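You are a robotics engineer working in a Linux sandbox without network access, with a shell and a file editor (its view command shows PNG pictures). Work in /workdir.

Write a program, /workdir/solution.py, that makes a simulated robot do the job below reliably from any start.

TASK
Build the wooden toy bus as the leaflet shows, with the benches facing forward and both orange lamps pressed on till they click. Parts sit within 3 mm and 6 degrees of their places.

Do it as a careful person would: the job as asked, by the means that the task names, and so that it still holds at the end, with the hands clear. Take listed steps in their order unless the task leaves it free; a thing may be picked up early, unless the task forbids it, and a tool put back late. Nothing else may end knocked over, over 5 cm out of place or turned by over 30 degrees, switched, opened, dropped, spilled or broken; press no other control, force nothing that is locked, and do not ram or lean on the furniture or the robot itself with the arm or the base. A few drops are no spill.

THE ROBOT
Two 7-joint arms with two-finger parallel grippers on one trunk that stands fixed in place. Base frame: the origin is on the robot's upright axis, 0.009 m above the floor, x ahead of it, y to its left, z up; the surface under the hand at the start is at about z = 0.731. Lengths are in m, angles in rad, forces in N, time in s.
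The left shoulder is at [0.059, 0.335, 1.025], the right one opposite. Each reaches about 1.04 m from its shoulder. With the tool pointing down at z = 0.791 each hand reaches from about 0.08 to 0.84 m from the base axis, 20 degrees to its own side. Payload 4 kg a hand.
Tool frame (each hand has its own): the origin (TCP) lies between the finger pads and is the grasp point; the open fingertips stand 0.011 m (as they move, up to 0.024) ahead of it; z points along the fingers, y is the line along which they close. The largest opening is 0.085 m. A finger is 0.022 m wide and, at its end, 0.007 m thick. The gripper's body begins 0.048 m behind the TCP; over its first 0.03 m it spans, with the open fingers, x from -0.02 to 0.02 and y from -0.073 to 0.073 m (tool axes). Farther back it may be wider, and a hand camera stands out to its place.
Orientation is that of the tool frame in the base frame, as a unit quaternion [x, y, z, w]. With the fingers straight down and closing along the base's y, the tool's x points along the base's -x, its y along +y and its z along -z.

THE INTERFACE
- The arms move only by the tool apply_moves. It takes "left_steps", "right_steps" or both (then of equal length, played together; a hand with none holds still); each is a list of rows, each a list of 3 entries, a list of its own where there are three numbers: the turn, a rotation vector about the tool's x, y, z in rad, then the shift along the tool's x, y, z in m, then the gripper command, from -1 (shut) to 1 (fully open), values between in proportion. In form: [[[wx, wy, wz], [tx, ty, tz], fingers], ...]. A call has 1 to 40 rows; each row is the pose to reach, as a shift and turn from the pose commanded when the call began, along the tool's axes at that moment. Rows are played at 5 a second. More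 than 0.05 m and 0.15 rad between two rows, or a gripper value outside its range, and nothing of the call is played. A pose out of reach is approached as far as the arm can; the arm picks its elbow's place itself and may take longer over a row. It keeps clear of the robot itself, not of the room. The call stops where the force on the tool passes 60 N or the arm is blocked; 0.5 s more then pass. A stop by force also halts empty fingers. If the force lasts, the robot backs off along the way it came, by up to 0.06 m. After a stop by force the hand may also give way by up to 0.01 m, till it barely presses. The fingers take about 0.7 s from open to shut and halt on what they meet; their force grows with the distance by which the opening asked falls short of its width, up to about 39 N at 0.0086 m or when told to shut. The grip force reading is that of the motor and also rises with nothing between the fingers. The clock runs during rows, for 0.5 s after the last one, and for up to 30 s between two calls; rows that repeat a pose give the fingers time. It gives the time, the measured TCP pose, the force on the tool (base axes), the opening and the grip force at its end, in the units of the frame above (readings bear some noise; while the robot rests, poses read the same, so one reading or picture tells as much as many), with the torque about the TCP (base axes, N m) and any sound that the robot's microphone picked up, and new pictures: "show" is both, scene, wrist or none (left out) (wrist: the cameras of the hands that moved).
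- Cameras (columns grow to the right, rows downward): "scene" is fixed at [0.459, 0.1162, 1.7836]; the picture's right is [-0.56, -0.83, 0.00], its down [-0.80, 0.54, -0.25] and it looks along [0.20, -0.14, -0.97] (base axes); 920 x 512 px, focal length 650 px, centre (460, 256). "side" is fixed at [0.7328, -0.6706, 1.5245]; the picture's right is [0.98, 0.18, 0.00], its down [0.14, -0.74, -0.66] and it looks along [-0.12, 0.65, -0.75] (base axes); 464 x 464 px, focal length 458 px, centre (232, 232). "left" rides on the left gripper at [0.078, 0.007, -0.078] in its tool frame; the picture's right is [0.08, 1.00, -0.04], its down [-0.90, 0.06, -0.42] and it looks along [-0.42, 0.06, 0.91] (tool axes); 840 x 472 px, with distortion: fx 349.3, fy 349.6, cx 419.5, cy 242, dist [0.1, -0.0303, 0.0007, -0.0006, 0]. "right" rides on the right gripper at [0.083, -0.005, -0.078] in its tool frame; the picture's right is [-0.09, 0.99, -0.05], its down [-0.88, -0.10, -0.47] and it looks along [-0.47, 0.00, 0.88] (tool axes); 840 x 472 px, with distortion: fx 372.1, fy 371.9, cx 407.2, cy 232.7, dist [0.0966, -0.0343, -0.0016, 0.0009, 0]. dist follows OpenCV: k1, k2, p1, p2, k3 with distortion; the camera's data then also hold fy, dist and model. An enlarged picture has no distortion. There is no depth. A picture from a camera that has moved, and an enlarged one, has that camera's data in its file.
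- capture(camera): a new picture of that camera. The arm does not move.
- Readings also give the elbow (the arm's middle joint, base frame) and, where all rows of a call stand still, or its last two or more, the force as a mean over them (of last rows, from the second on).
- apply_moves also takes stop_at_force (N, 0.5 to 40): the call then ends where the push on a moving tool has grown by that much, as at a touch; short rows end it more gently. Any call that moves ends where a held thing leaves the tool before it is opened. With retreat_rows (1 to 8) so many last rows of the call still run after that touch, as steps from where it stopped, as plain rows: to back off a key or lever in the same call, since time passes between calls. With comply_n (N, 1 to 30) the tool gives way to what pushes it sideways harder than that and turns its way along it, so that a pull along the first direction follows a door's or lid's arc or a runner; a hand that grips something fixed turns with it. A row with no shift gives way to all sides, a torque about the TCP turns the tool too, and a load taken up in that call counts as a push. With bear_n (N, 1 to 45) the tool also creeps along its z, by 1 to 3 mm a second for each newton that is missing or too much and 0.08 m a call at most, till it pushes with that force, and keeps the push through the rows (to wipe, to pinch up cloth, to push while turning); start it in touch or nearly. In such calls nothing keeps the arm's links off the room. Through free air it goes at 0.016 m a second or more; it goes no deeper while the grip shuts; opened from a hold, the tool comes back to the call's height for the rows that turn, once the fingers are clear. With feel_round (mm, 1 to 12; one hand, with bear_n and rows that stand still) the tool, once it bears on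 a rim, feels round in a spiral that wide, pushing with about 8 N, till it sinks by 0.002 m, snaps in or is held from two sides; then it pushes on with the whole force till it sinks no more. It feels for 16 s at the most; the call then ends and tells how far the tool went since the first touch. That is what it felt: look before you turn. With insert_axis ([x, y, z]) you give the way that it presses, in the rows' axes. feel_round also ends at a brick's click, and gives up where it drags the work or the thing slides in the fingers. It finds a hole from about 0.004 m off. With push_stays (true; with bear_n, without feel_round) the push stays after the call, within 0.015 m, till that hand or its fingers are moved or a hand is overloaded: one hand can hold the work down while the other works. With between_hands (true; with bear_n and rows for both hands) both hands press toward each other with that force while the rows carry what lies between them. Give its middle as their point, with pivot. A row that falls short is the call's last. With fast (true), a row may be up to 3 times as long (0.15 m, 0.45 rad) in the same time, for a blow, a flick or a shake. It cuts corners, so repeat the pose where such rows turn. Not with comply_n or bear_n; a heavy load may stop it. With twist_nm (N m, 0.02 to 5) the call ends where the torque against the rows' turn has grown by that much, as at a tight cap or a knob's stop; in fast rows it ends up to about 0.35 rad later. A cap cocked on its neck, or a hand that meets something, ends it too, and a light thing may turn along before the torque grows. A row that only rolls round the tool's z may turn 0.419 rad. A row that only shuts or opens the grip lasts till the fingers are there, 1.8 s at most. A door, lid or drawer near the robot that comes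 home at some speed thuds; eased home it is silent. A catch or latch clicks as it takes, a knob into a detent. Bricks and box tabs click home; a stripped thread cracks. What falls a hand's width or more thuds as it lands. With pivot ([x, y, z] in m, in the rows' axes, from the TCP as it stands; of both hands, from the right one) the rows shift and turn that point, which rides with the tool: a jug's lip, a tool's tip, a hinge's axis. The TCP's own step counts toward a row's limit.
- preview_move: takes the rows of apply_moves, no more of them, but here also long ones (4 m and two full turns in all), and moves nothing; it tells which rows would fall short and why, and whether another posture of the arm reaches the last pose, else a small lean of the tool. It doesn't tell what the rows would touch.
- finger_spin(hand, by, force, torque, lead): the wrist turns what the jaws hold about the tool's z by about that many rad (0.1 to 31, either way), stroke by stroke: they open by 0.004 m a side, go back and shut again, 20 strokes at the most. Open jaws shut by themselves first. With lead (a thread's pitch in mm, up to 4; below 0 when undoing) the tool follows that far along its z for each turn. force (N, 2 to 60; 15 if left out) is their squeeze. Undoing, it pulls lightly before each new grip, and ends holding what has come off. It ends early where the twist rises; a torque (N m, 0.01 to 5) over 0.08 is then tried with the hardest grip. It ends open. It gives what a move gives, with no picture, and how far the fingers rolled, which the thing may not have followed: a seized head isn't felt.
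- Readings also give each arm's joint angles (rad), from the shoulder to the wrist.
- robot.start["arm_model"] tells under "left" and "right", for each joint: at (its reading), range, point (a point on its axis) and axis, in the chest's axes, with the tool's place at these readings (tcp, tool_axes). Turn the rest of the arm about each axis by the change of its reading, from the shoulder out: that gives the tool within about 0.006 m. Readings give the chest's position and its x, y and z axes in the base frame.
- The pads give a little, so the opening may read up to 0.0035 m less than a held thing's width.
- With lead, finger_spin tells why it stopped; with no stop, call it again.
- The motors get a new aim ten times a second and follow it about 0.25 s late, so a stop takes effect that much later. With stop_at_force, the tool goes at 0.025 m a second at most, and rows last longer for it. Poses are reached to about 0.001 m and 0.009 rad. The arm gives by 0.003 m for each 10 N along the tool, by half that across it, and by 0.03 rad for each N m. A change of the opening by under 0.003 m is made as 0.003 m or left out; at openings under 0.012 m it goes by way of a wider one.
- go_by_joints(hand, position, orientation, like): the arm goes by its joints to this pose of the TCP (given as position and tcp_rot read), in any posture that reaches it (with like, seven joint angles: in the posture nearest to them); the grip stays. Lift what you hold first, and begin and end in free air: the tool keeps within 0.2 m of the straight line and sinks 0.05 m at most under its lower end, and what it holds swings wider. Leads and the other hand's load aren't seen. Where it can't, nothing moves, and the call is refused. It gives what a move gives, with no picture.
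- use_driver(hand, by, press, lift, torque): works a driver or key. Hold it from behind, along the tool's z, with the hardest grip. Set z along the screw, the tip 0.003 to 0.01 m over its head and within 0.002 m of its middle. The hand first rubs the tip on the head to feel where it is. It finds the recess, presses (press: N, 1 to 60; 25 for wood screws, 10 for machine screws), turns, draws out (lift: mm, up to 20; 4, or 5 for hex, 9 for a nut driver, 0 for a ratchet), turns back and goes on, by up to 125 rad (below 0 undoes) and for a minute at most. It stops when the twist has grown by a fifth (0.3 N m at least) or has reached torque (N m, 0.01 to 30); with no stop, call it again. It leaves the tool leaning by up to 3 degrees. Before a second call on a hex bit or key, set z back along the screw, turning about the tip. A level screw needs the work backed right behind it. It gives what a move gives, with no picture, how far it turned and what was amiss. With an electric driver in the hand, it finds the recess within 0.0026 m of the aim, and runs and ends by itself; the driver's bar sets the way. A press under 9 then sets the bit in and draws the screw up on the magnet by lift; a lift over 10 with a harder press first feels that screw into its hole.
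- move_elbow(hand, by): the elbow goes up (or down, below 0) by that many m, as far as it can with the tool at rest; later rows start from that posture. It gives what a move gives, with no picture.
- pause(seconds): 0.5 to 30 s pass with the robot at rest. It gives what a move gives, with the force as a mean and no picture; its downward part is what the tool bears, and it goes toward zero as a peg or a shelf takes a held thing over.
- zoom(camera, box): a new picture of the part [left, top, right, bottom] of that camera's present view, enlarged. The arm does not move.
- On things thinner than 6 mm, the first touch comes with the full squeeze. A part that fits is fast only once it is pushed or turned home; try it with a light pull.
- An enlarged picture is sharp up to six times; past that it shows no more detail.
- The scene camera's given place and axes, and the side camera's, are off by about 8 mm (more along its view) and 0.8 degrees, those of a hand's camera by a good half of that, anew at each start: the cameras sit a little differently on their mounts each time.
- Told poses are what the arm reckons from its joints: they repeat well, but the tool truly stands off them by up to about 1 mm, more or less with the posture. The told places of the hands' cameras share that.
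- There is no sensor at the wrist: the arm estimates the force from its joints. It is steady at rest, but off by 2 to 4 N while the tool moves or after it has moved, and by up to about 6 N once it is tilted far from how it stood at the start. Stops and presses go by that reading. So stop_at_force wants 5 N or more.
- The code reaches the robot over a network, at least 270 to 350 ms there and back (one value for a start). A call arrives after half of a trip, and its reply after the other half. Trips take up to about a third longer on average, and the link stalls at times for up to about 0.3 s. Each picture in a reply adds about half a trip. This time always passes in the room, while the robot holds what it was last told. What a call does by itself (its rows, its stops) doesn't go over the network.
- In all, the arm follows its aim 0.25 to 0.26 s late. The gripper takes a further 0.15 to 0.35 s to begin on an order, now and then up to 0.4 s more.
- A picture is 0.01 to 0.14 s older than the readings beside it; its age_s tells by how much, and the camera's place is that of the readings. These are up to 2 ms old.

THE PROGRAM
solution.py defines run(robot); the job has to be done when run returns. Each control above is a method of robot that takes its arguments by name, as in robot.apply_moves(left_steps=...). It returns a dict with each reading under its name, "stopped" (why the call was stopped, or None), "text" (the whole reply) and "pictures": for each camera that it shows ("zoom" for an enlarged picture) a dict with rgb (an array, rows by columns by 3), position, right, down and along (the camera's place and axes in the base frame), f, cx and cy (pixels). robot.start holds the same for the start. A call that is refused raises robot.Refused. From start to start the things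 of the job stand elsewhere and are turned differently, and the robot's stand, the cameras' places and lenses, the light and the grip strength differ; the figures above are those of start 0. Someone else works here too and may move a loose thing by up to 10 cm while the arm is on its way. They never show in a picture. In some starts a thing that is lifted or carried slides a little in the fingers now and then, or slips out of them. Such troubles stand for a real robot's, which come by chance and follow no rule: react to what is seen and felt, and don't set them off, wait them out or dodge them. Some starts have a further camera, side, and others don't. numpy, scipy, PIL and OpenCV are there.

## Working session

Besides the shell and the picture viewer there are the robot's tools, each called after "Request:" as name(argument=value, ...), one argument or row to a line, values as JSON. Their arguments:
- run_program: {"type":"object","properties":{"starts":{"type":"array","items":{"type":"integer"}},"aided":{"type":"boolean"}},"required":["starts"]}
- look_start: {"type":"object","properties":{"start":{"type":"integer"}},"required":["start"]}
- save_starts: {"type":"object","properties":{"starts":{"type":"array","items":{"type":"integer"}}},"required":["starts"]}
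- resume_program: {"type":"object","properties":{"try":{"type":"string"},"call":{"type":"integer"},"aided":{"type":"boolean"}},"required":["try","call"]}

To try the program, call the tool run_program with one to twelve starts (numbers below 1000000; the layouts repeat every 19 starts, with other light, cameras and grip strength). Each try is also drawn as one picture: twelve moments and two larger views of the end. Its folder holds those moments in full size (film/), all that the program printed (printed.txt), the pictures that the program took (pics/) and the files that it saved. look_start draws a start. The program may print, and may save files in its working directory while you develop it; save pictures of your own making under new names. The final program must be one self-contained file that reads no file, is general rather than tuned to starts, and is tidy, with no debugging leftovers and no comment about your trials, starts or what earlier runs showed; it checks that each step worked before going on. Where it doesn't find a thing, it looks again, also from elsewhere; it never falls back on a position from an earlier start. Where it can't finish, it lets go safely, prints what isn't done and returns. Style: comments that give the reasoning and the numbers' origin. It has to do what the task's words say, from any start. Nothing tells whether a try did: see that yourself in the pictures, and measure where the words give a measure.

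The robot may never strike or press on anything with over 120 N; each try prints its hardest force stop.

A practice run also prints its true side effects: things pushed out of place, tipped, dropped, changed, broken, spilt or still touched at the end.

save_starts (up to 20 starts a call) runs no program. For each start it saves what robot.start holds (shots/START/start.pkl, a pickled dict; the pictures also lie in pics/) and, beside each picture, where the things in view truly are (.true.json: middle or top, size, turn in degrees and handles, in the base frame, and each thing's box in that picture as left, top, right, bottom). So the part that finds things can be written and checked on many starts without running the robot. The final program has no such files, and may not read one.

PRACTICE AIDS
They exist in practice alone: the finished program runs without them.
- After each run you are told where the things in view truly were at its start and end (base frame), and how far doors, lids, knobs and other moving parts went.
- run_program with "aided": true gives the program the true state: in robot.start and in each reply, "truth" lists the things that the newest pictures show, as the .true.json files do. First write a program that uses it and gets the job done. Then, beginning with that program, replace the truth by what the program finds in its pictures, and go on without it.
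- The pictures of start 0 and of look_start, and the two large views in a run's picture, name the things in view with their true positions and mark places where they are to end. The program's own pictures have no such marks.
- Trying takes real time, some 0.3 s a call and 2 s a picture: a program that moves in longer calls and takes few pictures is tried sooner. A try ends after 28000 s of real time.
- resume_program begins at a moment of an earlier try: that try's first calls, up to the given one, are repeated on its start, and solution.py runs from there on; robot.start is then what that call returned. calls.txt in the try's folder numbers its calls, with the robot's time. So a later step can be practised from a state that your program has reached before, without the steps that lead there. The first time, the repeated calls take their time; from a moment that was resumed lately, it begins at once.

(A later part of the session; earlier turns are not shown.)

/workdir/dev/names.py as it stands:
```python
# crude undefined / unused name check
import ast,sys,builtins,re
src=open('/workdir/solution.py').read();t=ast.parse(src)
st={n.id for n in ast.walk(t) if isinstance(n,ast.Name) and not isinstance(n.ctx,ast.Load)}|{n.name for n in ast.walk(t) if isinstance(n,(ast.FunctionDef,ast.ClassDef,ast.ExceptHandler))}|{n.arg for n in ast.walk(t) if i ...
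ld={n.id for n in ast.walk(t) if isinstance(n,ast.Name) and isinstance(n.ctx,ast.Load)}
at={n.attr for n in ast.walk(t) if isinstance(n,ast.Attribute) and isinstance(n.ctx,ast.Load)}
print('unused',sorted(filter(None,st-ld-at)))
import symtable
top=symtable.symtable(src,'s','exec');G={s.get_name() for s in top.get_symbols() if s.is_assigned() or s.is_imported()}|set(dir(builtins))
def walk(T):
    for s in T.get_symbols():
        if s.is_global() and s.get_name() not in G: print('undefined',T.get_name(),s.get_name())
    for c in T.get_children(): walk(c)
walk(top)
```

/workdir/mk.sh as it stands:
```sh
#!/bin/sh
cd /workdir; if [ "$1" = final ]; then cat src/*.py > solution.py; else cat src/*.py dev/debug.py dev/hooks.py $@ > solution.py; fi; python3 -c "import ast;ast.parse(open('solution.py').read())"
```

```bash
cd /workdir && cp -r src dev/src_025; for d in runs/025_start*; do echo ${d#*start} $(grep TIGHT $d/log.txt | sed 's/ [0-9]*\] TIGHT//' | head -12 | tr '\n' ';' | cut -c1-520); done
```

```text
441 [40 green bench feel_in hand 6.0 load -9.0;[61 red bench feel_in hand 6.0 load -9.0;[83 blue bench feel_in hand 6.0 load -9.0;[105 yellow bench feel_in hand 6.0 load -9.0;[143 left lamp feel_in hand 1.9 load -7.9;[144 left lamp wipe hand 1.9 load -7.9;[171 right lamp feel_in hand 1.6 load -7.9;[198 grille feel_in hand 5.3 load -2.9;[220 bonnet feel_in hand 5.1 load -9.8;[233 back panel rise hand 6.0 load -3.9;[241 back panel feel_in hand 6.0 load -3.1;[289 roof feel_in hand 6.0 load -3.9;
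448 [40 green bench feel_in hand 6.0 load -9.0;[62 red bench feel_in hand 5.0 load -9.0;[83 blue bench feel_in hand 4.9 load -9.0;[104 yellow bench feel_in hand 4.4 load -9.0;[142 left lamp feel_in hand 0.9 load -7.9;[186 right lamp feel_in hand 0.6 load -7.9;[215 grille feel_in hand 4.5 load -2.9;[236 bonnet feel_in hand 4.4 load -9.8;[249 back panel rise hand 6.0 load -3.1;[257 back panel feel_in hand 6.0 load -3.1;[357 roof feel_in hand 6.0 load -4.0;[379 drum feel_in hand 6.0 load -9.8;
451 [40 green bench feel_in hand 6.0 load -9.0;[61 red bench feel_in hand 6.0 load -9.0;[62 red bench wipe hand 6.0 load -5.6;[105 blue bench feel_in hand 5.5 load -9.0;[126 yellow bench feel_in hand 5.5 load -9.0;[148 left lamp feel_in hand 1.4 load -7.9;[149 left lamp wipe hand 1.5 load -7.9;[178 right lamp feel_in hand 0.7 load -7.9;[179 right lamp wipe hand 0.7 load -7.9;[207 grille feel_in hand 5.4 load -2.9;[228 bonnet feel_in hand 5.8 load -9.8;[241 back panel rise hand 6.0 load -3.2;
453 [43 green bench feel_in hand 6.0 load -9.0;[65 red bench feel_in hand 5.0 load -9.0;[86 blue bench feel_in hand 5.1 load -9.0;[107 yellow bench feel_in hand 5.1 load -9.0;[129 left lamp feel_in hand 1.1 load -7.9;[132 left lamp feel_in hand 1.0 load -7.3;[133 left lamp wipe hand 1.5 load -7.5;[176 right lamp feel_in hand 1.1 load -7.9;[204 grille feel_in hand 3.6 load -2.9;[225 bonnet feel_in hand 5.5 load -9.8;[239 back panel rise hand 6.0 load -3.8;[247 back panel feel_in hand 6.0 load -3.1;
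454 [59 green bench feel_in hand 5.9 load -9.0;[80 red bench feel_in hand 5.5 load -9.0;[102 blue bench feel_in hand 4.3 load -9.0;[124 yellow bench feel_in hand 5.4 load -9.0;[146 left lamp feel_in hand 1.1 load -7.9;[147 left lamp wipe hand 1.1 load -7.9;[193 right lamp feel_in hand 0.5 load -7.9;[194 right lamp wipe hand 0.6 load -7.9;[223 grille feel_in hand 5.0 load -2.9;[245 bonnet feel_in hand 5.7 load -9.8;[259 back panel rise hand 6.0 load -3.0;[267 back panel feel_in hand 6.0 load -3.1;
456 [59 green bench feel_in hand 6.0 load -9.0;[80 red bench feel_in hand 5.5 load -9.0;[101 blue bench feel_in hand 5.4 load -9.0;[122 yellow bench feel_in hand 5.5 load -9.0;[143 left lamp feel_in hand 0.2 load -7.9;[144 left lamp wipe hand 0.3 load -7.9;[188 right lamp feel_in hand 0.9 load -7.9;[216 grille feel_in hand 5.2 load -2.9;[237 bonnet feel_in hand 1.3 load -9.8;[250 back panel rise hand 6.0 load -3.5;[258 back panel feel_in hand 6.0 load -3.1;[322 roof feel_in hand 6.0 load -3.9;
457 [40 green bench feel_in hand 6.0 load -9.0;[62 red bench feel_in hand 5.4 load -9.0;[100 blue bench feel_in hand 4.3 load -9.0;[145 yellow bench feel_in hand 2.9 load -9.0;[167 left lamp feel_in hand 0.8 load -7.9;[196 right lamp feel_in hand 0.9 load -7.9;[216 grille rise hand 6.0 load -2.6;[224 grille feel_in hand 3.6 load -2.9;[245 bonnet feel_in hand 5.5 load -9.8;[259 back panel rise hand 6.0 load -4.0;[267 back panel feel_in hand 6.0 load -3.1;[270 back panel feel_in hand 6.0 load -3.1;
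458 [40 green bench feel_in hand 6.0 load -9.0;[78 red bench feel_in hand 6.0 load -9.0;[100 blue bench feel_in hand 5.4 load -9.0;[121 yellow bench feel_in hand 5.3 load -9.0;[144 left lamp feel_in hand 1.1 load -7.9;[171 right lamp feel_in hand 1.8 load -7.9;[200 grille feel_in hand 5.4 load -2.9;[221 bonnet feel_in hand 4.0 load -9.8;[234 back panel rise hand 6.0 load -3.9;[242 back panel feel_in hand 6.0 load -3.1;[287 roof feel_in hand 6.0 load -3.9;[311 drum feel_in hand 6.0 load -9.8;
461 [40 green bench feel_in hand 6.0 load -9.0;[61 red bench feel_in hand 5.3 load -9.0;[83 blue bench feel_in hand 5.5 load -9.0;[105 yellow bench feel_in hand 4.1 load -9.0;[144 left lamp feel_in hand 0.9 load -7.9;[172 right lamp feel_in hand 1.1 load -7.9;[173 right lamp wipe hand 1.2 load -7.9;[201 grille feel_in hand 5.1 load -2.9;[222 bonnet feel_in hand 5.5 load -9.8;[225 bonnet feel_in hand 5.5 load -9.8;[228 bonnet feel_in hand 4.8 load -9.8;[241 back panel rise hand 6.0 load -3.5;
463 [59 green bench feel_in hand 6.0 load -9.0;[80 red bench feel_in hand 6.0 load -9.0;[102 blue bench feel_in hand 6.0 load -9.0;[124 yellow bench feel_in hand 5.6 load -9.0;[146 left lamp feel_in hand 0.9 load -7.9;[173 right lamp feel_in hand 1.3 load -7.9;[195 grille rise hand 6.0 load -3.1;[203 grille feel_in hand 4.4 load -2.9;[225 bonnet feel_in hand 5.5 load -9.8;[238 back panel rise hand 6.0 load -3.8;[246 back panel feel_in hand 6.0 load -3.1;[259 windscreen rise hand 6.0 load -3.3;
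464 [40 green bench feel_in hand 6.0 load -9.0;[62 red bench feel_in hand 6.0 load -9.0;[84 blue bench feel_in hand 6.0 load -9.0;[105 yellow bench feel_in hand 6.0 load -9.0;[143 left lamp feel_in hand 0.2 load -7.9;[144 left lamp wipe hand 0.3 load -7.9;[173 right lamp feel_in hand 0.8 load -7.9;[174 right lamp wipe hand 0.9 load -7.9;[202 grille feel_in hand 5.8 load -2.9;[223 bonnet feel_in hand 6.0 load -9.8;[236 back panel rise hand 6.0 load -3.4;[244 back panel feel_in hand 6.0 load -3.1;
471 [40 green bench feel_in hand 6.0 load -9.0;[61 red bench feel_in hand 6.0 load -9.0;[83 blue bench feel_in hand 6.0 load -9.0;[123 yellow bench feel_in hand 5.9 load -9.0;[145 left lamp feel_in hand 0.9 load -7.9;[172 right lamp feel_in hand 0.7 load -7.9;[226 grille feel_in hand 4.8 load -2.9;[247 bonnet feel_in hand 5.2 load -9.8;[260 back panel rise hand 6.0 load -3.2;[268 back panel feel_in hand 6.0 load -3.1;[281 windscreen rise hand 6.0 load -2.6;[316 roof feel_in hand 6.0 load -3.9;
```

```bash
cd /workdir && grep -h TIGHT runs/025_*/log.txt | grep -v "feel_in\|wipe\|rise\|set_opening" | head -20; ./mk.sh final && python3 dev/names.py; awk 'length>106' solution.py | wc -l; wc solution.py; grep -n "print(" solution.py; grep -n "open(\|import " solution.py
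```

```text
unused ['_', '__init__', 'run']
0
  2504  14961 123000 solution.py
2104:                print(f"Looking again: {setback}.")
2402:                print(f"The {name} has left its seat.")
2468:                print(f"Looking again: {setback}.")
2500:        print(f"Stopped, as {trouble}. Not mounted: {', '.join(builder.undone(order)) or 'nothing'}.")
2504:        print(f"The hands are not clear: {trouble}.")
16:import collections
17:import contextlib
18:import functools
19:import itertools
20:import operator
21:import re
23:import cv2
24:import numpy as np
25:from scipy import ndimage
26:from scipy.sparse.csgraph import dijkstra
27:from scipy.spatial import ConvexHull, cKDTree
28:from scipy.spatial.transform import Rotation
```

```bash
cd /workdir && sed -n 1,560p solution.py
```

```text
"""Build the wooden toy bus in the order of its leaflet.

Each part is known by a model of a few blocks. The cameras find a part by its colours, and
fix its pose by laying the model's edges on those in the picture. The chassis serves as the
target on which the cameras, the table's height and the kit's size are measured first.

For each part, a grip is chosen that leaves the fingers room both where the part lies and in
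its seat; where there is none, the part is set down on the way and gripped anew. Over the bus,
one picture shows the part in the fingers together with its seat, so that the errors of arm
and camera cancel. The part is then lowered by feel, and checked by sight or by its click.
Whatever goes amiss raises a Setback, upon which the robot looks again and plans anew.

Lengths are in m and angles in rad, except that the models are written in mm.
"""

import collections
import contextlib
import functools
import itertools
import operator
import re

import cv2
import numpy as np
from scipy import ndimage
from scipy.sparse.csgraph import dijkstra
from scipy.spatial import ConvexHull, cKDTree
from scipy.spatial.transform import Rotation

MM = 0.001
X, Y, Z = np.eye(3)
first = operator.itemgetter(0)


# ---------------------------------------------------------------------------
# Poses: 4 x 4 matrices that take a thing's own coordinates to its parent's.
# ---------------------------------------------------------------------------

def rotation(vector):
    return cv2.Rodrigues(np.asarray(vector, float))[0]


def rotation_vector(matrix):
    skew = np.array([matrix[2, 1] - matrix[1, 2], matrix[0, 2] - matrix[2, 0],
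                     matrix[1, 0] - matrix[0, 1]]) / 2
    cosine = (matrix[0, 0] + matrix[1, 1] + matrix[2, 2] - 1) / 2
    if cosine < -0.9:  # Near a half turn the quick formula loses the axis.
        return Rotation.from_matrix(matrix[:3, :3]).as_rotvec()
    sine = np.sqrt(skew @ skew) + 1e-12
    return skew * np.arctan2(sine, cosine) / sine


def frame(axes=None, origin=(0, 0, 0)):
    pose = np.eye(4)
    if axes is not None:
        pose[:3, :3] = axes
    pose[:3, 3] = origin
    return pose


def turn(vector, origin=(0, 0, 0)):
    return frame(rotation(vector), origin)


def inverse(pose):
    return frame(pose[:3, :3].T, -pose[:3, :3].T @ pose[:3, 3])


def apply(pose, points):
    return points @ pose[:3, :3].T + pose[:3, 3]


def shifted(pose, by):
    return frame(pose[:3, :3], pose[:3, 3] + by)


def nudged(pose, twist):
    """The pose shifted by twist[:3] and turned about its origin by twist[3:]."""
    return frame(rotation(twist[3:]) @ pose[:3, :3], pose[:3, 3] + twist[:3])


def about(centre, twist):
    """The motion that turns by twist[3:] about a point and shifts by twist[:3]."""
    return turn(twist[3:], centre + twist[:3]) @ frame(origin=-centre)


def spun(centre, angle):
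    """The motion that turns about the upright through a point."""
    return about(centre, np.array([0, 0, 0, 0, 0, angle]))


def tipped(direction):
    """The shortest turn that makes the direction point down."""
    return turn(unit(np.cross(direction, -Z) + 1e-6 * Y) * np.arccos(-direction[2]))


def downward(yaw, origin=(0, 0, 0)):
    """A tool pose with the fingers straight down."""
    return frame(rotation(yaw * Z) @ np.diag([-1.0, 1, -1]), origin)


def twist_between(start, end):
    return np.concatenate([end[:3, 3] - start[:3, 3],
                           rotation_vector(end[:3, :3] @ start[:3, :3].T)])


def length(vectors):
    return np.linalg.norm(vectors, axis=-1)


def unit(vectors):
    return vectors / (length(vectors)[..., None] + 1e-12)


def heading(pose):
    return np.arctan2(pose[1, 0], pose[0, 0])


def straight(start, end, step=0.04, swing=0.13):
    """Poses from start (left out) to end, within a row's limits (0.05 m, 0.15 rad)."""
    twist = twist_between(start, end)
    count = int(max(length(twist[:3]) / step, length(twist[3:]) / swing)) + 1
    return [nudged(start, twist * i / count) for i in range(1, count + 1)]


def lattice(*steps):
    """All points that have one of the given values in each coordinate."""
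    return np.array(list(itertools.product(*steps)))


def camera_pose(picture):
    axes = np.column_stack([picture["right"], picture["down"], picture["along"]])
    return frame(Rotation.from_matrix(axes).as_matrix(), picture["position"])


class Setback(Exception):
    """A step did not work out; the caller looks again and tries anew."""


class NoWay(Setback):
    """The arm cannot get to a pose from where it is."""


class Impasse(Exception):
    """The job cannot be finished."""


# ---------------------------------------------------------------------------
# Shapes: every thing is a few convex blocks. The same blocks give the edges
# that the cameras look for, tell what hides what, and serve as obstacles.
# ---------------------------------------------------------------------------

# How much an edge of each kind counts. In flat light, a crease may not show at all.
OUTLINE, MARK, CREASE = 1.0, 0.9, 0.3


class Block:
    """A convex solid through a stack of corner rings (mm), its edges rounded by bevel."""

    def __init__(self, colour, rings, bevel=0.0):
        rings = np.array(rings, float) * MM
        self.colour, self.bevel = colour, bevel * MM
        self.corners = rings.reshape(-1, 3)
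        self.middle = self.corners.mean(axis=0)
        self.radius = length(self.corners - self.middle).max()
        index = np.arange(len(self.corners)).reshape(rings.shape[:2])
        onward = np.roll(index, -1, axis=1)
        sides = np.stack([index[:-1], onward[:-1], onward[1:], index[1:]], axis=-1)
        self.faces = [index[0], index[-1], *sides.reshape(-1, 4)]
        normals, beside = [], {}
        for face in self.faces:
            a, b, c = self.corners[face[:3]]
            normal = np.cross(b - a, c - a) / MM ** 2
            normals.append(unit(normal * np.sign(normal @ (a - self.middle))))
            for pair in zip(face, np.roll(face, -1)):
                beside.setdefault(tuple(sorted(pair)), []).append(normals[-1])
        self.normals = np.array(normals)
        self.offsets = (self.corners @ self.normals.T).max(axis=0)
        self.edges = [(*self.corners[list(pair)], *both) for pair, both in beside.items()]

    def distance(self, points):
        """Negative inside; outside never more than the true distance."""
        return (points @ self.normals.T - self.offsets).max(axis=1)

    def hides(self, points, eye):
        rays = eye - points
        near = length(np.cross(self.middle - points, unit(rays))) < self.radius
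        room = self.offsets - points[near] @ self.normals.T
        rate = rays[near] @ self.normals.T + 1e-12
        enters = np.where(rate < 0, room / rate, 0).max(axis=1, initial=0)
        leaves = np.where(rate > 0, room / rate, 1).min(axis=1, initial=1)
        near[near] = (enters < leaves) & (leaves < 1)  # A camera's own housing hides nothing.
        return near

    def surface(self, spacing):
        """Rows of point and normal, on a grid over each face."""
        rows = []
        for face, normal in zip(self.faces, self.normals):
            corners = self.corners[face]
            along = unit(corners[1] - corners[0])
            axes = np.array([along, np.cross(normal, along)])
            flat = (corners - corners[0]) @ axes.T
            grid = lattice(*(low + (high - low) * midpoints((high - low) / spacing)
                             for low, high in zip(flat.min(axis=0), flat.max(axis=0))))
            points = corners[0] + grid @ axes
            rows += [(point, normal) for point in points[self.distance(points) < 1e-6]]
        return rows


def midpoints(count):
    """The middles of about so many equal pieces of the range from 0 to 1."""
    count = max(1, round(count))
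    return (np.arange(count) + 0.5) / count


def oblong(long, wide, z, x=0.0, y=0.0):
    return [(x + a * long / 2, y + b * wide / 2, z) for a, b in ((1, 1), (-1, 1), (-1, -1), (1, -1))]


def circle(diameter, z, x=0.0, y=0.0):
    angles = 2 * np.pi * midpoints(16 if diameter < 10 else 24)
    return [(x + diameter / 2 * np.cos(a), y + diameter / 2 * np.sin(a), z) for a in angles]


def box(colour, long, wide, low, high, x=0.0, y=0.0, bevel=0.0):
    return Block(colour, [oblong(long, wide, z, x, y) for z in (low, high)], bevel)


def turned(colour, profile, x=0.0, y=0.0):
    """A solid of revolution from (diameter, height) pairs."""
    return Block(colour, [circle(diameter, z, x, y) for diameter, z in profile])


def prism(colour, outline, axis, low, high, bevel=0.0):
    """An outline in the two other coordinates, drawn out along an axis."""
    return Block(colour, [np.insert(np.array(outline, float), axis, end, axis=1)
                          for end in (low, high)], bevel)


class Shape:
    """Blocks, and marks (slots, holes, print) as pairs of outline and face normal."""

    def __init__(self, blocks, marks=(), spacing=2 * MM):
        self.blocks = blocks
        self.corners = np.vstack([block.corners for block in blocks])
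        self.middle = (self.corners.min(axis=0) + self.corners.max(axis=0)) / 2
        self.radius = length(self.corners - self.middle).max()

        lines = [(edge, block.bevel, block.colour) for block in blocks for edge in block.edges]
        for outline, normal in marks:
            outline = np.array(outline) * MM
            lines += [((a, b, normal, normal), 0.0, "")
                      for a, b in zip(outline, np.roll(outline, 1, axis=0))]
        self.lines, bevels, colours = map(np.array, zip(*lines))
        shares = [midpoints(length(b - a) / spacing) for a, b, _, _ in self.lines]
        line = np.repeat(np.arange(len(lines)), [len(share) for share in shares])
        a, b, left, right = self.lines[line].transpose(1, 0, 2)
        points = a + np.concatenate(shares)[:, None] * (b - a)
        # Where two blocks join there is no edge to be seen.
        free = np.minimum(self.distance(points + MM * (0.5 * left - 0.1 * right)),
                          self.distance(points + MM * (0.5 * right - 0.1 * left))) > 0
        self.line = line[free]
        self.edges = np.stack([points, unit(b - a), left, right])[:, free]
        self.bevels, self.edge_colours = bevels[self.line], colours[self.line]

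        patches = [(row, block.colour) for block in blocks for row in block.surface(2 * spacing)]
        rows, colours = map(np.array, zip(*patches))
        free = self.distance(rows[:, 0] + 0.3 * MM * rows[:, 1]) > 0
        self.cloud = np.vstack([rows[free, 0], self.edges[0, ::2], self.corners])
        for outline, normal in marks:  # Inside a mark, the paint does not show.
            free &= Block("", [np.add(outline, way * normal) for way in (1, -1)]).distance(rows[:, 0]) > 0
        self.skin, self.skin_normals, self.skin_colours = rows[free, 0], rows[free, 1], colours[free]

    def distance(self, points):
        return np.min([block.distance(points) for block in self.blocks], axis=0)


class Body:
    """A shape at a pose, in this start's size."""

    def __init__(self, shape, pose, scale=1.0):
        self.shape, self.pose, self.scale = shape, pose, scale
        self.middle = self.world(shape.middle)
        self.radius = scale * shape.radius

    def at(self, pose):
        return Body(self.shape, pose, self.scale)

    def centred(self, point, spin=np.eye(4)):
        """The body with its middle at the point, and turned about it."""
        return self.at(frame(spin[:3, :3], point) @ shifted(self.pose, -self.middle))

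    def world(self, points):
        return apply(self.pose, self.scale * points)

    def local(self, points):
        return apply(inverse(self.pose), points) / self.scale

    def corners(self):
        return self.world(self.shape.corners)

    def cloud(self):
        return self.world(self.shape.cloud)

    def clearance(self, points):
        """How near the points come, up to 0.03 m."""
        points = self.local(points[length(points - self.middle) < self.radius + 0.03])
        return self.scale * min(
            block.distance(points[length(points - block.middle) < block.radius + 0.03])
            .min(initial=0.03) for block in self.shape.blocks)

    def hides(self, points, eye):
        hidden = np.zeros(len(points), bool)
        near = length(np.cross(self.middle - points, unit(eye - points))) < self.radius
        if near.any():
            points, eye = self.local(points[near]), self.local(eye)
            hidden[near] = np.any([block.hides(points, eye) for block in self.shape.blocks], axis=0)
        return hidden

    def in_sight(self, points, eye, others):
        return ~np.any([body.hides(points, eye) for body in {self, *others}], axis=0)

    def may_hide(self, body, eye):
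        towards, mine = body.middle - eye, self.middle - eye
        nearest = towards * np.clip(mine @ towards / (towards @ towards), 0, 1)
        return length(mine - nearest) < self.radius + body.radius

    def skin_from(self, eye, others=()):
        """Up to 300 points of the surface to be seen from the eye, and their colours."""
        shape = self.shape
        facing = (unit(self.local(eye) - shape.skin) * shape.skin_normals).sum(axis=1)
        index = np.flatnonzero(facing > 0.3)
        index = index[(midpoints(min(300, len(index))) * len(index)).astype(int)]
        points = self.world(shape.skin[index] + 0.3 * MM * shape.skin_normals[index])
        seen = self.in_sight(points, eye, others)
        return points[seen], shape.skin_colours[index[seen]]

    def edges_from(self, eye, others=()):
        """The edge points to be seen from the eye.

        Gives their places, the outward direction across each as the eye sees it, and their weights.
        """
        shape = self.shape
        points, along, left, right = shape.edges
        sight = unit(self.local(eye) - points)
        facing = np.array([(sight * side).sum(axis=1) for side in (left, right)])
        bend = (left * right).sum(axis=1)
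        outline = facing[0] * facing[1] < 0
        mark = shape.edge_colours == ""
        inner = (facing.min(axis=0) > 0.15) & (mark | (bend < 0.9))
        index = np.flatnonzero(outline | inner)
        outward = unit(left + right)
        lifted = self.world(points[index] + 0.3 * MM * outward[index])
        index = index[self.in_sight(lifted, eye, others)]
        outward, bevel = outward[index], shape.bevels[index, None]
        across = unit(np.cross(along[index], sight[index]))
        across[(across * outward).sum(axis=1) < 0] *= -1
        core = points[index] - bevel * outward * np.sqrt(2 / (1 + bend[index, None]))
        places = core + bevel * np.where(outline[index, None], across, outward)
        weights = np.select([mark, outline], [MARK, OUTLINE], CREASE)[index]
        return self.world(places), across @ self.pose[:3, :3].T, weights


def moved(bodies, motion):
    return [body.at(motion @ body.pose) for body in bodies]


# ---------------------------------------------------------------------------
# The kit. Sizes are in mm, measured in enlarged pictures from several sides, for
# a kit whose chassis is 286 mm long; the kit at hand is scaled to what is seen.
# Each part is described as it sits on the bus: x forward, z up, and the origin
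# in the face that it rests on.
# ---------------------------------------------------------------------------

def tenon(wide, root, end, colour="wood"):
    """A tongue 8 mm thick, chamfered by 1.6 mm over its last 2.8 mm."""
    neck = end - np.sign(end - root) * 2.8
    return Block(colour, [oblong(8, wide, root), oblong(8, wide, neck), oblong(4.8, wide - 3.2, end)])


def arch(wide, shoulder, top):
    """An outline with straight sides up to the shoulder, and half an ellipse above."""
    return [(wide / 2, 0), *((wide / 2 * np.cos(a), shoulder + (top - shoulder) * np.sin(a))
                             for a in np.linspace(0, np.pi, 13)), (-wide / 2, 0)]


def on_both_faces(outline, axis, apart, z):
    """A level outline, stood up on two opposite faces at the height z."""
    upright = np.array(outline)[:, :2] + (0, z)
    return [(np.insert(upright, axis, way * apart / 2, axis=1), way * np.eye(3)[axis])
            for way in (1, -1)]


BENCH_PLACES = (-100, -60, -20, 20)  # Along the chassis, from the rear.
LAMP_PLACES = ((104, 38, 0), (104, -38, 0))
LUGGAGE_PLACES = (-63, -23, 17, 59)  # Along the roof, from the rear.
DECK_HEIGHT = 44 * MM


def chassis_shape():
    """The deck with its wheels and pegs, and the slots for back panel, windscreen and grille."""
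    pegs = [(x, y) for x in BENCH_PLACES for y in (25, -25)]
    pegs += [(72, 0), (108, 0), *(place[:2] for place in LAMP_PLACES)]
    tyre = ((46, 49.5), (52, 52.3), (52, 62.5), (46, 65.3))
    wheels = [Block("black", [[(x + a, way * y, b - 18) for a, b, _ in circle(diameter, 0)]
                              for diameter, y in tyre]) for x in (-84, 92) for way in (1, -1)]
    return Shape([box("red", 286, 94, -20, 0, bevel=0.5), *wheels,
                  *(turned("wood", [(8, 0), (8, 7.8), (5.5, 10.2)], *at) for at in pegs)],
                 [(oblong(8.6, wide, 0, x), Z) for x, wide in ((-132, 60.5), (50, 50.5), (130, 30.5))])


def roof_shape():
    """The board with its rails and luggage pegs, and the slots for ladder, panels and sign."""
    rails = [box("blue", 157, 8, 8, 24, y=y, bevel=1.5) for y in (46, -46)]
    pegs = [Block("wood", [oblong(side, side, z, x) for side, z in ((10, 8), (10, 15.2), (6.6, 18.2))])
            for x in LUGGAGE_PLACES]
    slots = ((-110, 34.7), (-91, 40.7), (91, 40.7), (109, 30.5))
    return Shape([box("yellow", 246, 100, 0, 8, bevel=0.5), *rails, *pegs],
                 [(oblong(8.8, wide, 4 + 4 * way, x), way * Z) for x, wide in slots for way in (1, -1)])


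# Where to pinch a part: the point, the closing axis, the width there, how far the fingertips
# pass the point, and a cost that ranks the holds.
Hold = collections.namedtuple("Hold", "point axis width bite cost", defaults=[0])
ROUND = 24  # A round part is tried in steps of 15 degrees.


class Part:
    """A kind of part: its shape, and how it is handled.

    turns: in how many ways, turned about z, it fits its seat and looks the same.
    depth: how far it slides onto its pegs or into its slot.
    rests: the directions in it that can point down where it lies loose, the usual one first.
    """

    def __init__(self, shape, turns, depth, rests, holds):
        self.shape, self.turns, self.depth = shape, turns, depth * MM
        self.rests, self.holds = unit(np.array(rests, float)), holds

    def alike(self, pose):
        return [pose @ turn(2 * np.pi * i / self.turns * Z) for i in range(self.turns)]

    def nearest_alike(self, pose, other):
        """Of the part's like positions at pose, the one that is turned least from the other."""
        if self.turns > 2:
            return pose @ turn(heading(inverse(pose) @ other) * Z)
        return max(self.alike(pose), key=lambda like: like[:3, 0] @ other[:3, 0])

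    def lying(self, rest, level, scale):
        """The part on that side on a level surface, its middle over the origin."""
        body = Body(self.shape, tipped(rest), scale)
        return body.at(shifted(body.pose, (*-body.middle[:2], level - body.corners()[:, 2].min())))


def bench(colour):
    seat = box(colour, 28, 86, 0, 18, x=-2, bevel=0.8)
    back = box(colour, 9, 86, 18, 46, x=-11.5, bevel=2)
    badges = on_both_faces(circle(15.5, 0), 1, 86, 9)
    holes = [(circle(8.6, 0, y=y), -Z) for y in (25, -25)]
    holds = [Hold((-11.5, 0, 35), X, 9, 10), Hold((-5, 0, 14), Y, 86, 9, 1),
             *(Hold((-11.5, y, 34), X, 9, 11, 0.6) for y in (30, -30))]
    for y in (0, 30, -30):
        holds += [Hold((4, y, 9), Z, 18, 8, 0.6), Hold((-11.5, y, 23), Z, 46, 9, 0.8),
                  Hold((-2, y, 9), X, 28, 7, 1.2)]
    # Tipped on its face, it can only be had by two opposite edges.
    holds += [Hold((-2, y, 23), unit(46 * Z - 28 * X), 52.7, 7, 1.5) for y in (0, 25, -25)]
    return Part(Shape([seat, back], badges + holes), turns=1, depth=10,
                rests=[-Z, -X, 28 * X + 19 * Z, X, Y, -Y], holds=holds)


def lamp():
    shape = Shape([turned("orange", [(16, 0), (16, 17.4), (11.3, 22.6)])],
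                  [(circle(8.4, 0), -Z), (circle(11.3, 22.6), Z)], spacing=1.2 * MM)
    return Part(shape, turns=ROUND, depth=10, rests=[X, -Z, Z],
                holds=[Hold((0, 0, 12), Y, 16, 7), Hold((0, 0, 11.3), Z, 22.6, 5, 0.5)])


def bonnet():
    shape = Shape([prism("blue", arch(45.8, 22, 35.8), 0, -30.9, 30.9)],
                  [(circle(8.6, 0, x), -Z) for x in (18, -18)])
    # Beside the lamps there is no room for a finger, so the sides are held behind them.
    return Part(shape, turns=2, depth=10, rests=[-Z, Z, Y, X],
                holds=[Hold((0, 0, 21), X, 61.8, 10), Hold((-14, 0, 16), Y, 45.8, 9, 0.2)])


def grille():
    shape = Shape([prism("silver", arch(46, 24.6, 40), 0, -4, 4, bevel=0.5), tenon(30, 0, -13)],
                  on_both_faces(oblong(38, 24.6, 0), 0, 8, 16.5))
    return Part(shape, turns=2, depth=13, rests=[X],
                holds=[Hold((0, 0, 18), Y, 46, 11), Hold((0, 0, 29), X, 8, 8)])


def panel(colour, foot, marks):
    board = box(colour, 8, 86, 0, 80, bevel=0.8)
    return Part(Shape([board, tenon(foot, 0, -13), tenon(40, 80, 92)], marks),
                turns=2, depth=13, rests=[X],
                holds=[Hold((0, 0, 72), X, 8, 11), Hold((0, 0, 62), Y, 86, 11, 1),
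                       Hold((0, 0, 86), Y, 40, 4, 1.5), Hold((0, 0, 8), X, 8, 11, 1)])


def roof():
    # It is wider than the fingers open, so it is held by a rail. The two middle pegs come second,
    # as they give the pads a mere 6 mm to hold on to.
    holds = [*(Hold((0, y, 17), Y, 8, 7) for y in (46, -46)), Hold((-3, 0, 13), X, 50, 3.5, 1.2)]
    return Part(roof_shape(), turns=1, depth=12, rests=[-Z, Z, Y, -Y], holds=holds)


def drum():
    shape = Shape([turned("red", [(32, 0), (32, 31)]), turned("white", [(33.2, 31), (33.2, 34.3)])],
                  [(circle(14.6, 0), -Z)])
    return Part(shape, turns=ROUND, depth=10, rests=[-Z, X, Z], holds=[Hold((0, 0, 22), Y, 33, 10)])


def trunk():
    straps = [(oblong(22, 3.6, 34, y=y), Z) for y in (14, -14)]
    shape = Shape([box("brown", 22, 47.7, 0, 33.7, bevel=1.8)], [(oblong(11.6, 11.6, 0), -Z), *straps])
    return Part(shape, turns=2, depth=10, rests=[-Z, X, Y, Z],
                holds=[Hold((0, 0, 23), X, 22, 10), Hold((0, 0, 23), Y, 48, 10, 0.1),
                       Hold((0, 0, 17), Z, 34, 9, 0.3)])


def bale():
    rings = [oblong(*size) for size in
             ((27, 40, 0), (28, 41.6, 7.5), (28, 41.6, 23), (22, 41.6, 32), (4, 44, 39))]
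    shape = Shape([Block("straw", rings[:4]), Block("straw", rings[3:])], [(oblong(10.6, 10.6, 0), -Z)])
    return Part(shape, turns=2, depth=10, rests=[-Z, X, Y],
                holds=[Hold((0, 0, 18), X, 28, 9, 0.1), Hold((0, 0, 23), Y, 43, 10)])


def churn():
    profiles = [(30, 0), (30, 28), (18, 36)], [(18, 36), (18, 41)], [(22, 41), (22, 45)]
    shape = Shape([turned("silver", profile) for profile in profiles], [(circle(14.6, 0), -Z)])
    return Part(shape, turns=ROUND, depth=10, rests=[-Z, X, Z], holds=[Hold((0, 0, 19), Y, 30, 12)])


def ladder():
    gaps = [mark for i in range(5) for mark in on_both_faces(oblong(22, 11, 0), 0, 8, -11.5 - 16 * i)]
    shape = Shape([box("orange", 8, 50, 0, 18, bevel=1), tenon(34, 0, -95, "orange")], gaps)
    return Part(shape, turns=2, depth=95, rests=[X],
                holds=[Hold((0, 0, 10), X, 8, 7.5), Hold((0, 0, 10), Y, 50, 7.5),
                       Hold((0, 0, -35), Y, 34, 7, 1)])


def sign():
    shape = Shape([box("red", 8, 80, 0, 26, bevel=1), tenon(30, 0, -8)])
    return Part(shape, turns=2, depth=8, rests=[X],
                holds=[Hold((0, 0, 16), X, 8, 10), Hold((0, 0, 14), Y, 80, 10, 0.6)])


CHASSIS = chassis_shape()
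RACK = Shape([box("wood", 196, 96, 0, 20, bevel=0.5)])
RACK_PLACES = {"back panel": (-84, 0, 20), "windscreen": (-42, 0, 20), "ladder": (0, 0, 101),
               "grille": (42, 0, 20), "sign": (84, 0, 20)}  # Each slot is cut for its own part.
LEAFLET = Shape([prism("white", [(0, 0), (140, 252), (180, 0)], 1, -200, 200)], spacing=6 * MM)

LAMP = lamp()
WINDOWS = [mark for y in (19.8, -19.8) for mark in on_both_faces(oblong(32, 30, 0, y), 0, 8, 56.5)]
PARTS = {
    **{colour + " bench": bench(colour) for colour in ("red", "yellow", "blue", "green")},
    "left lamp": LAMP, "right lamp": LAMP, "bonnet": bonnet(), "grille": grille(),
```

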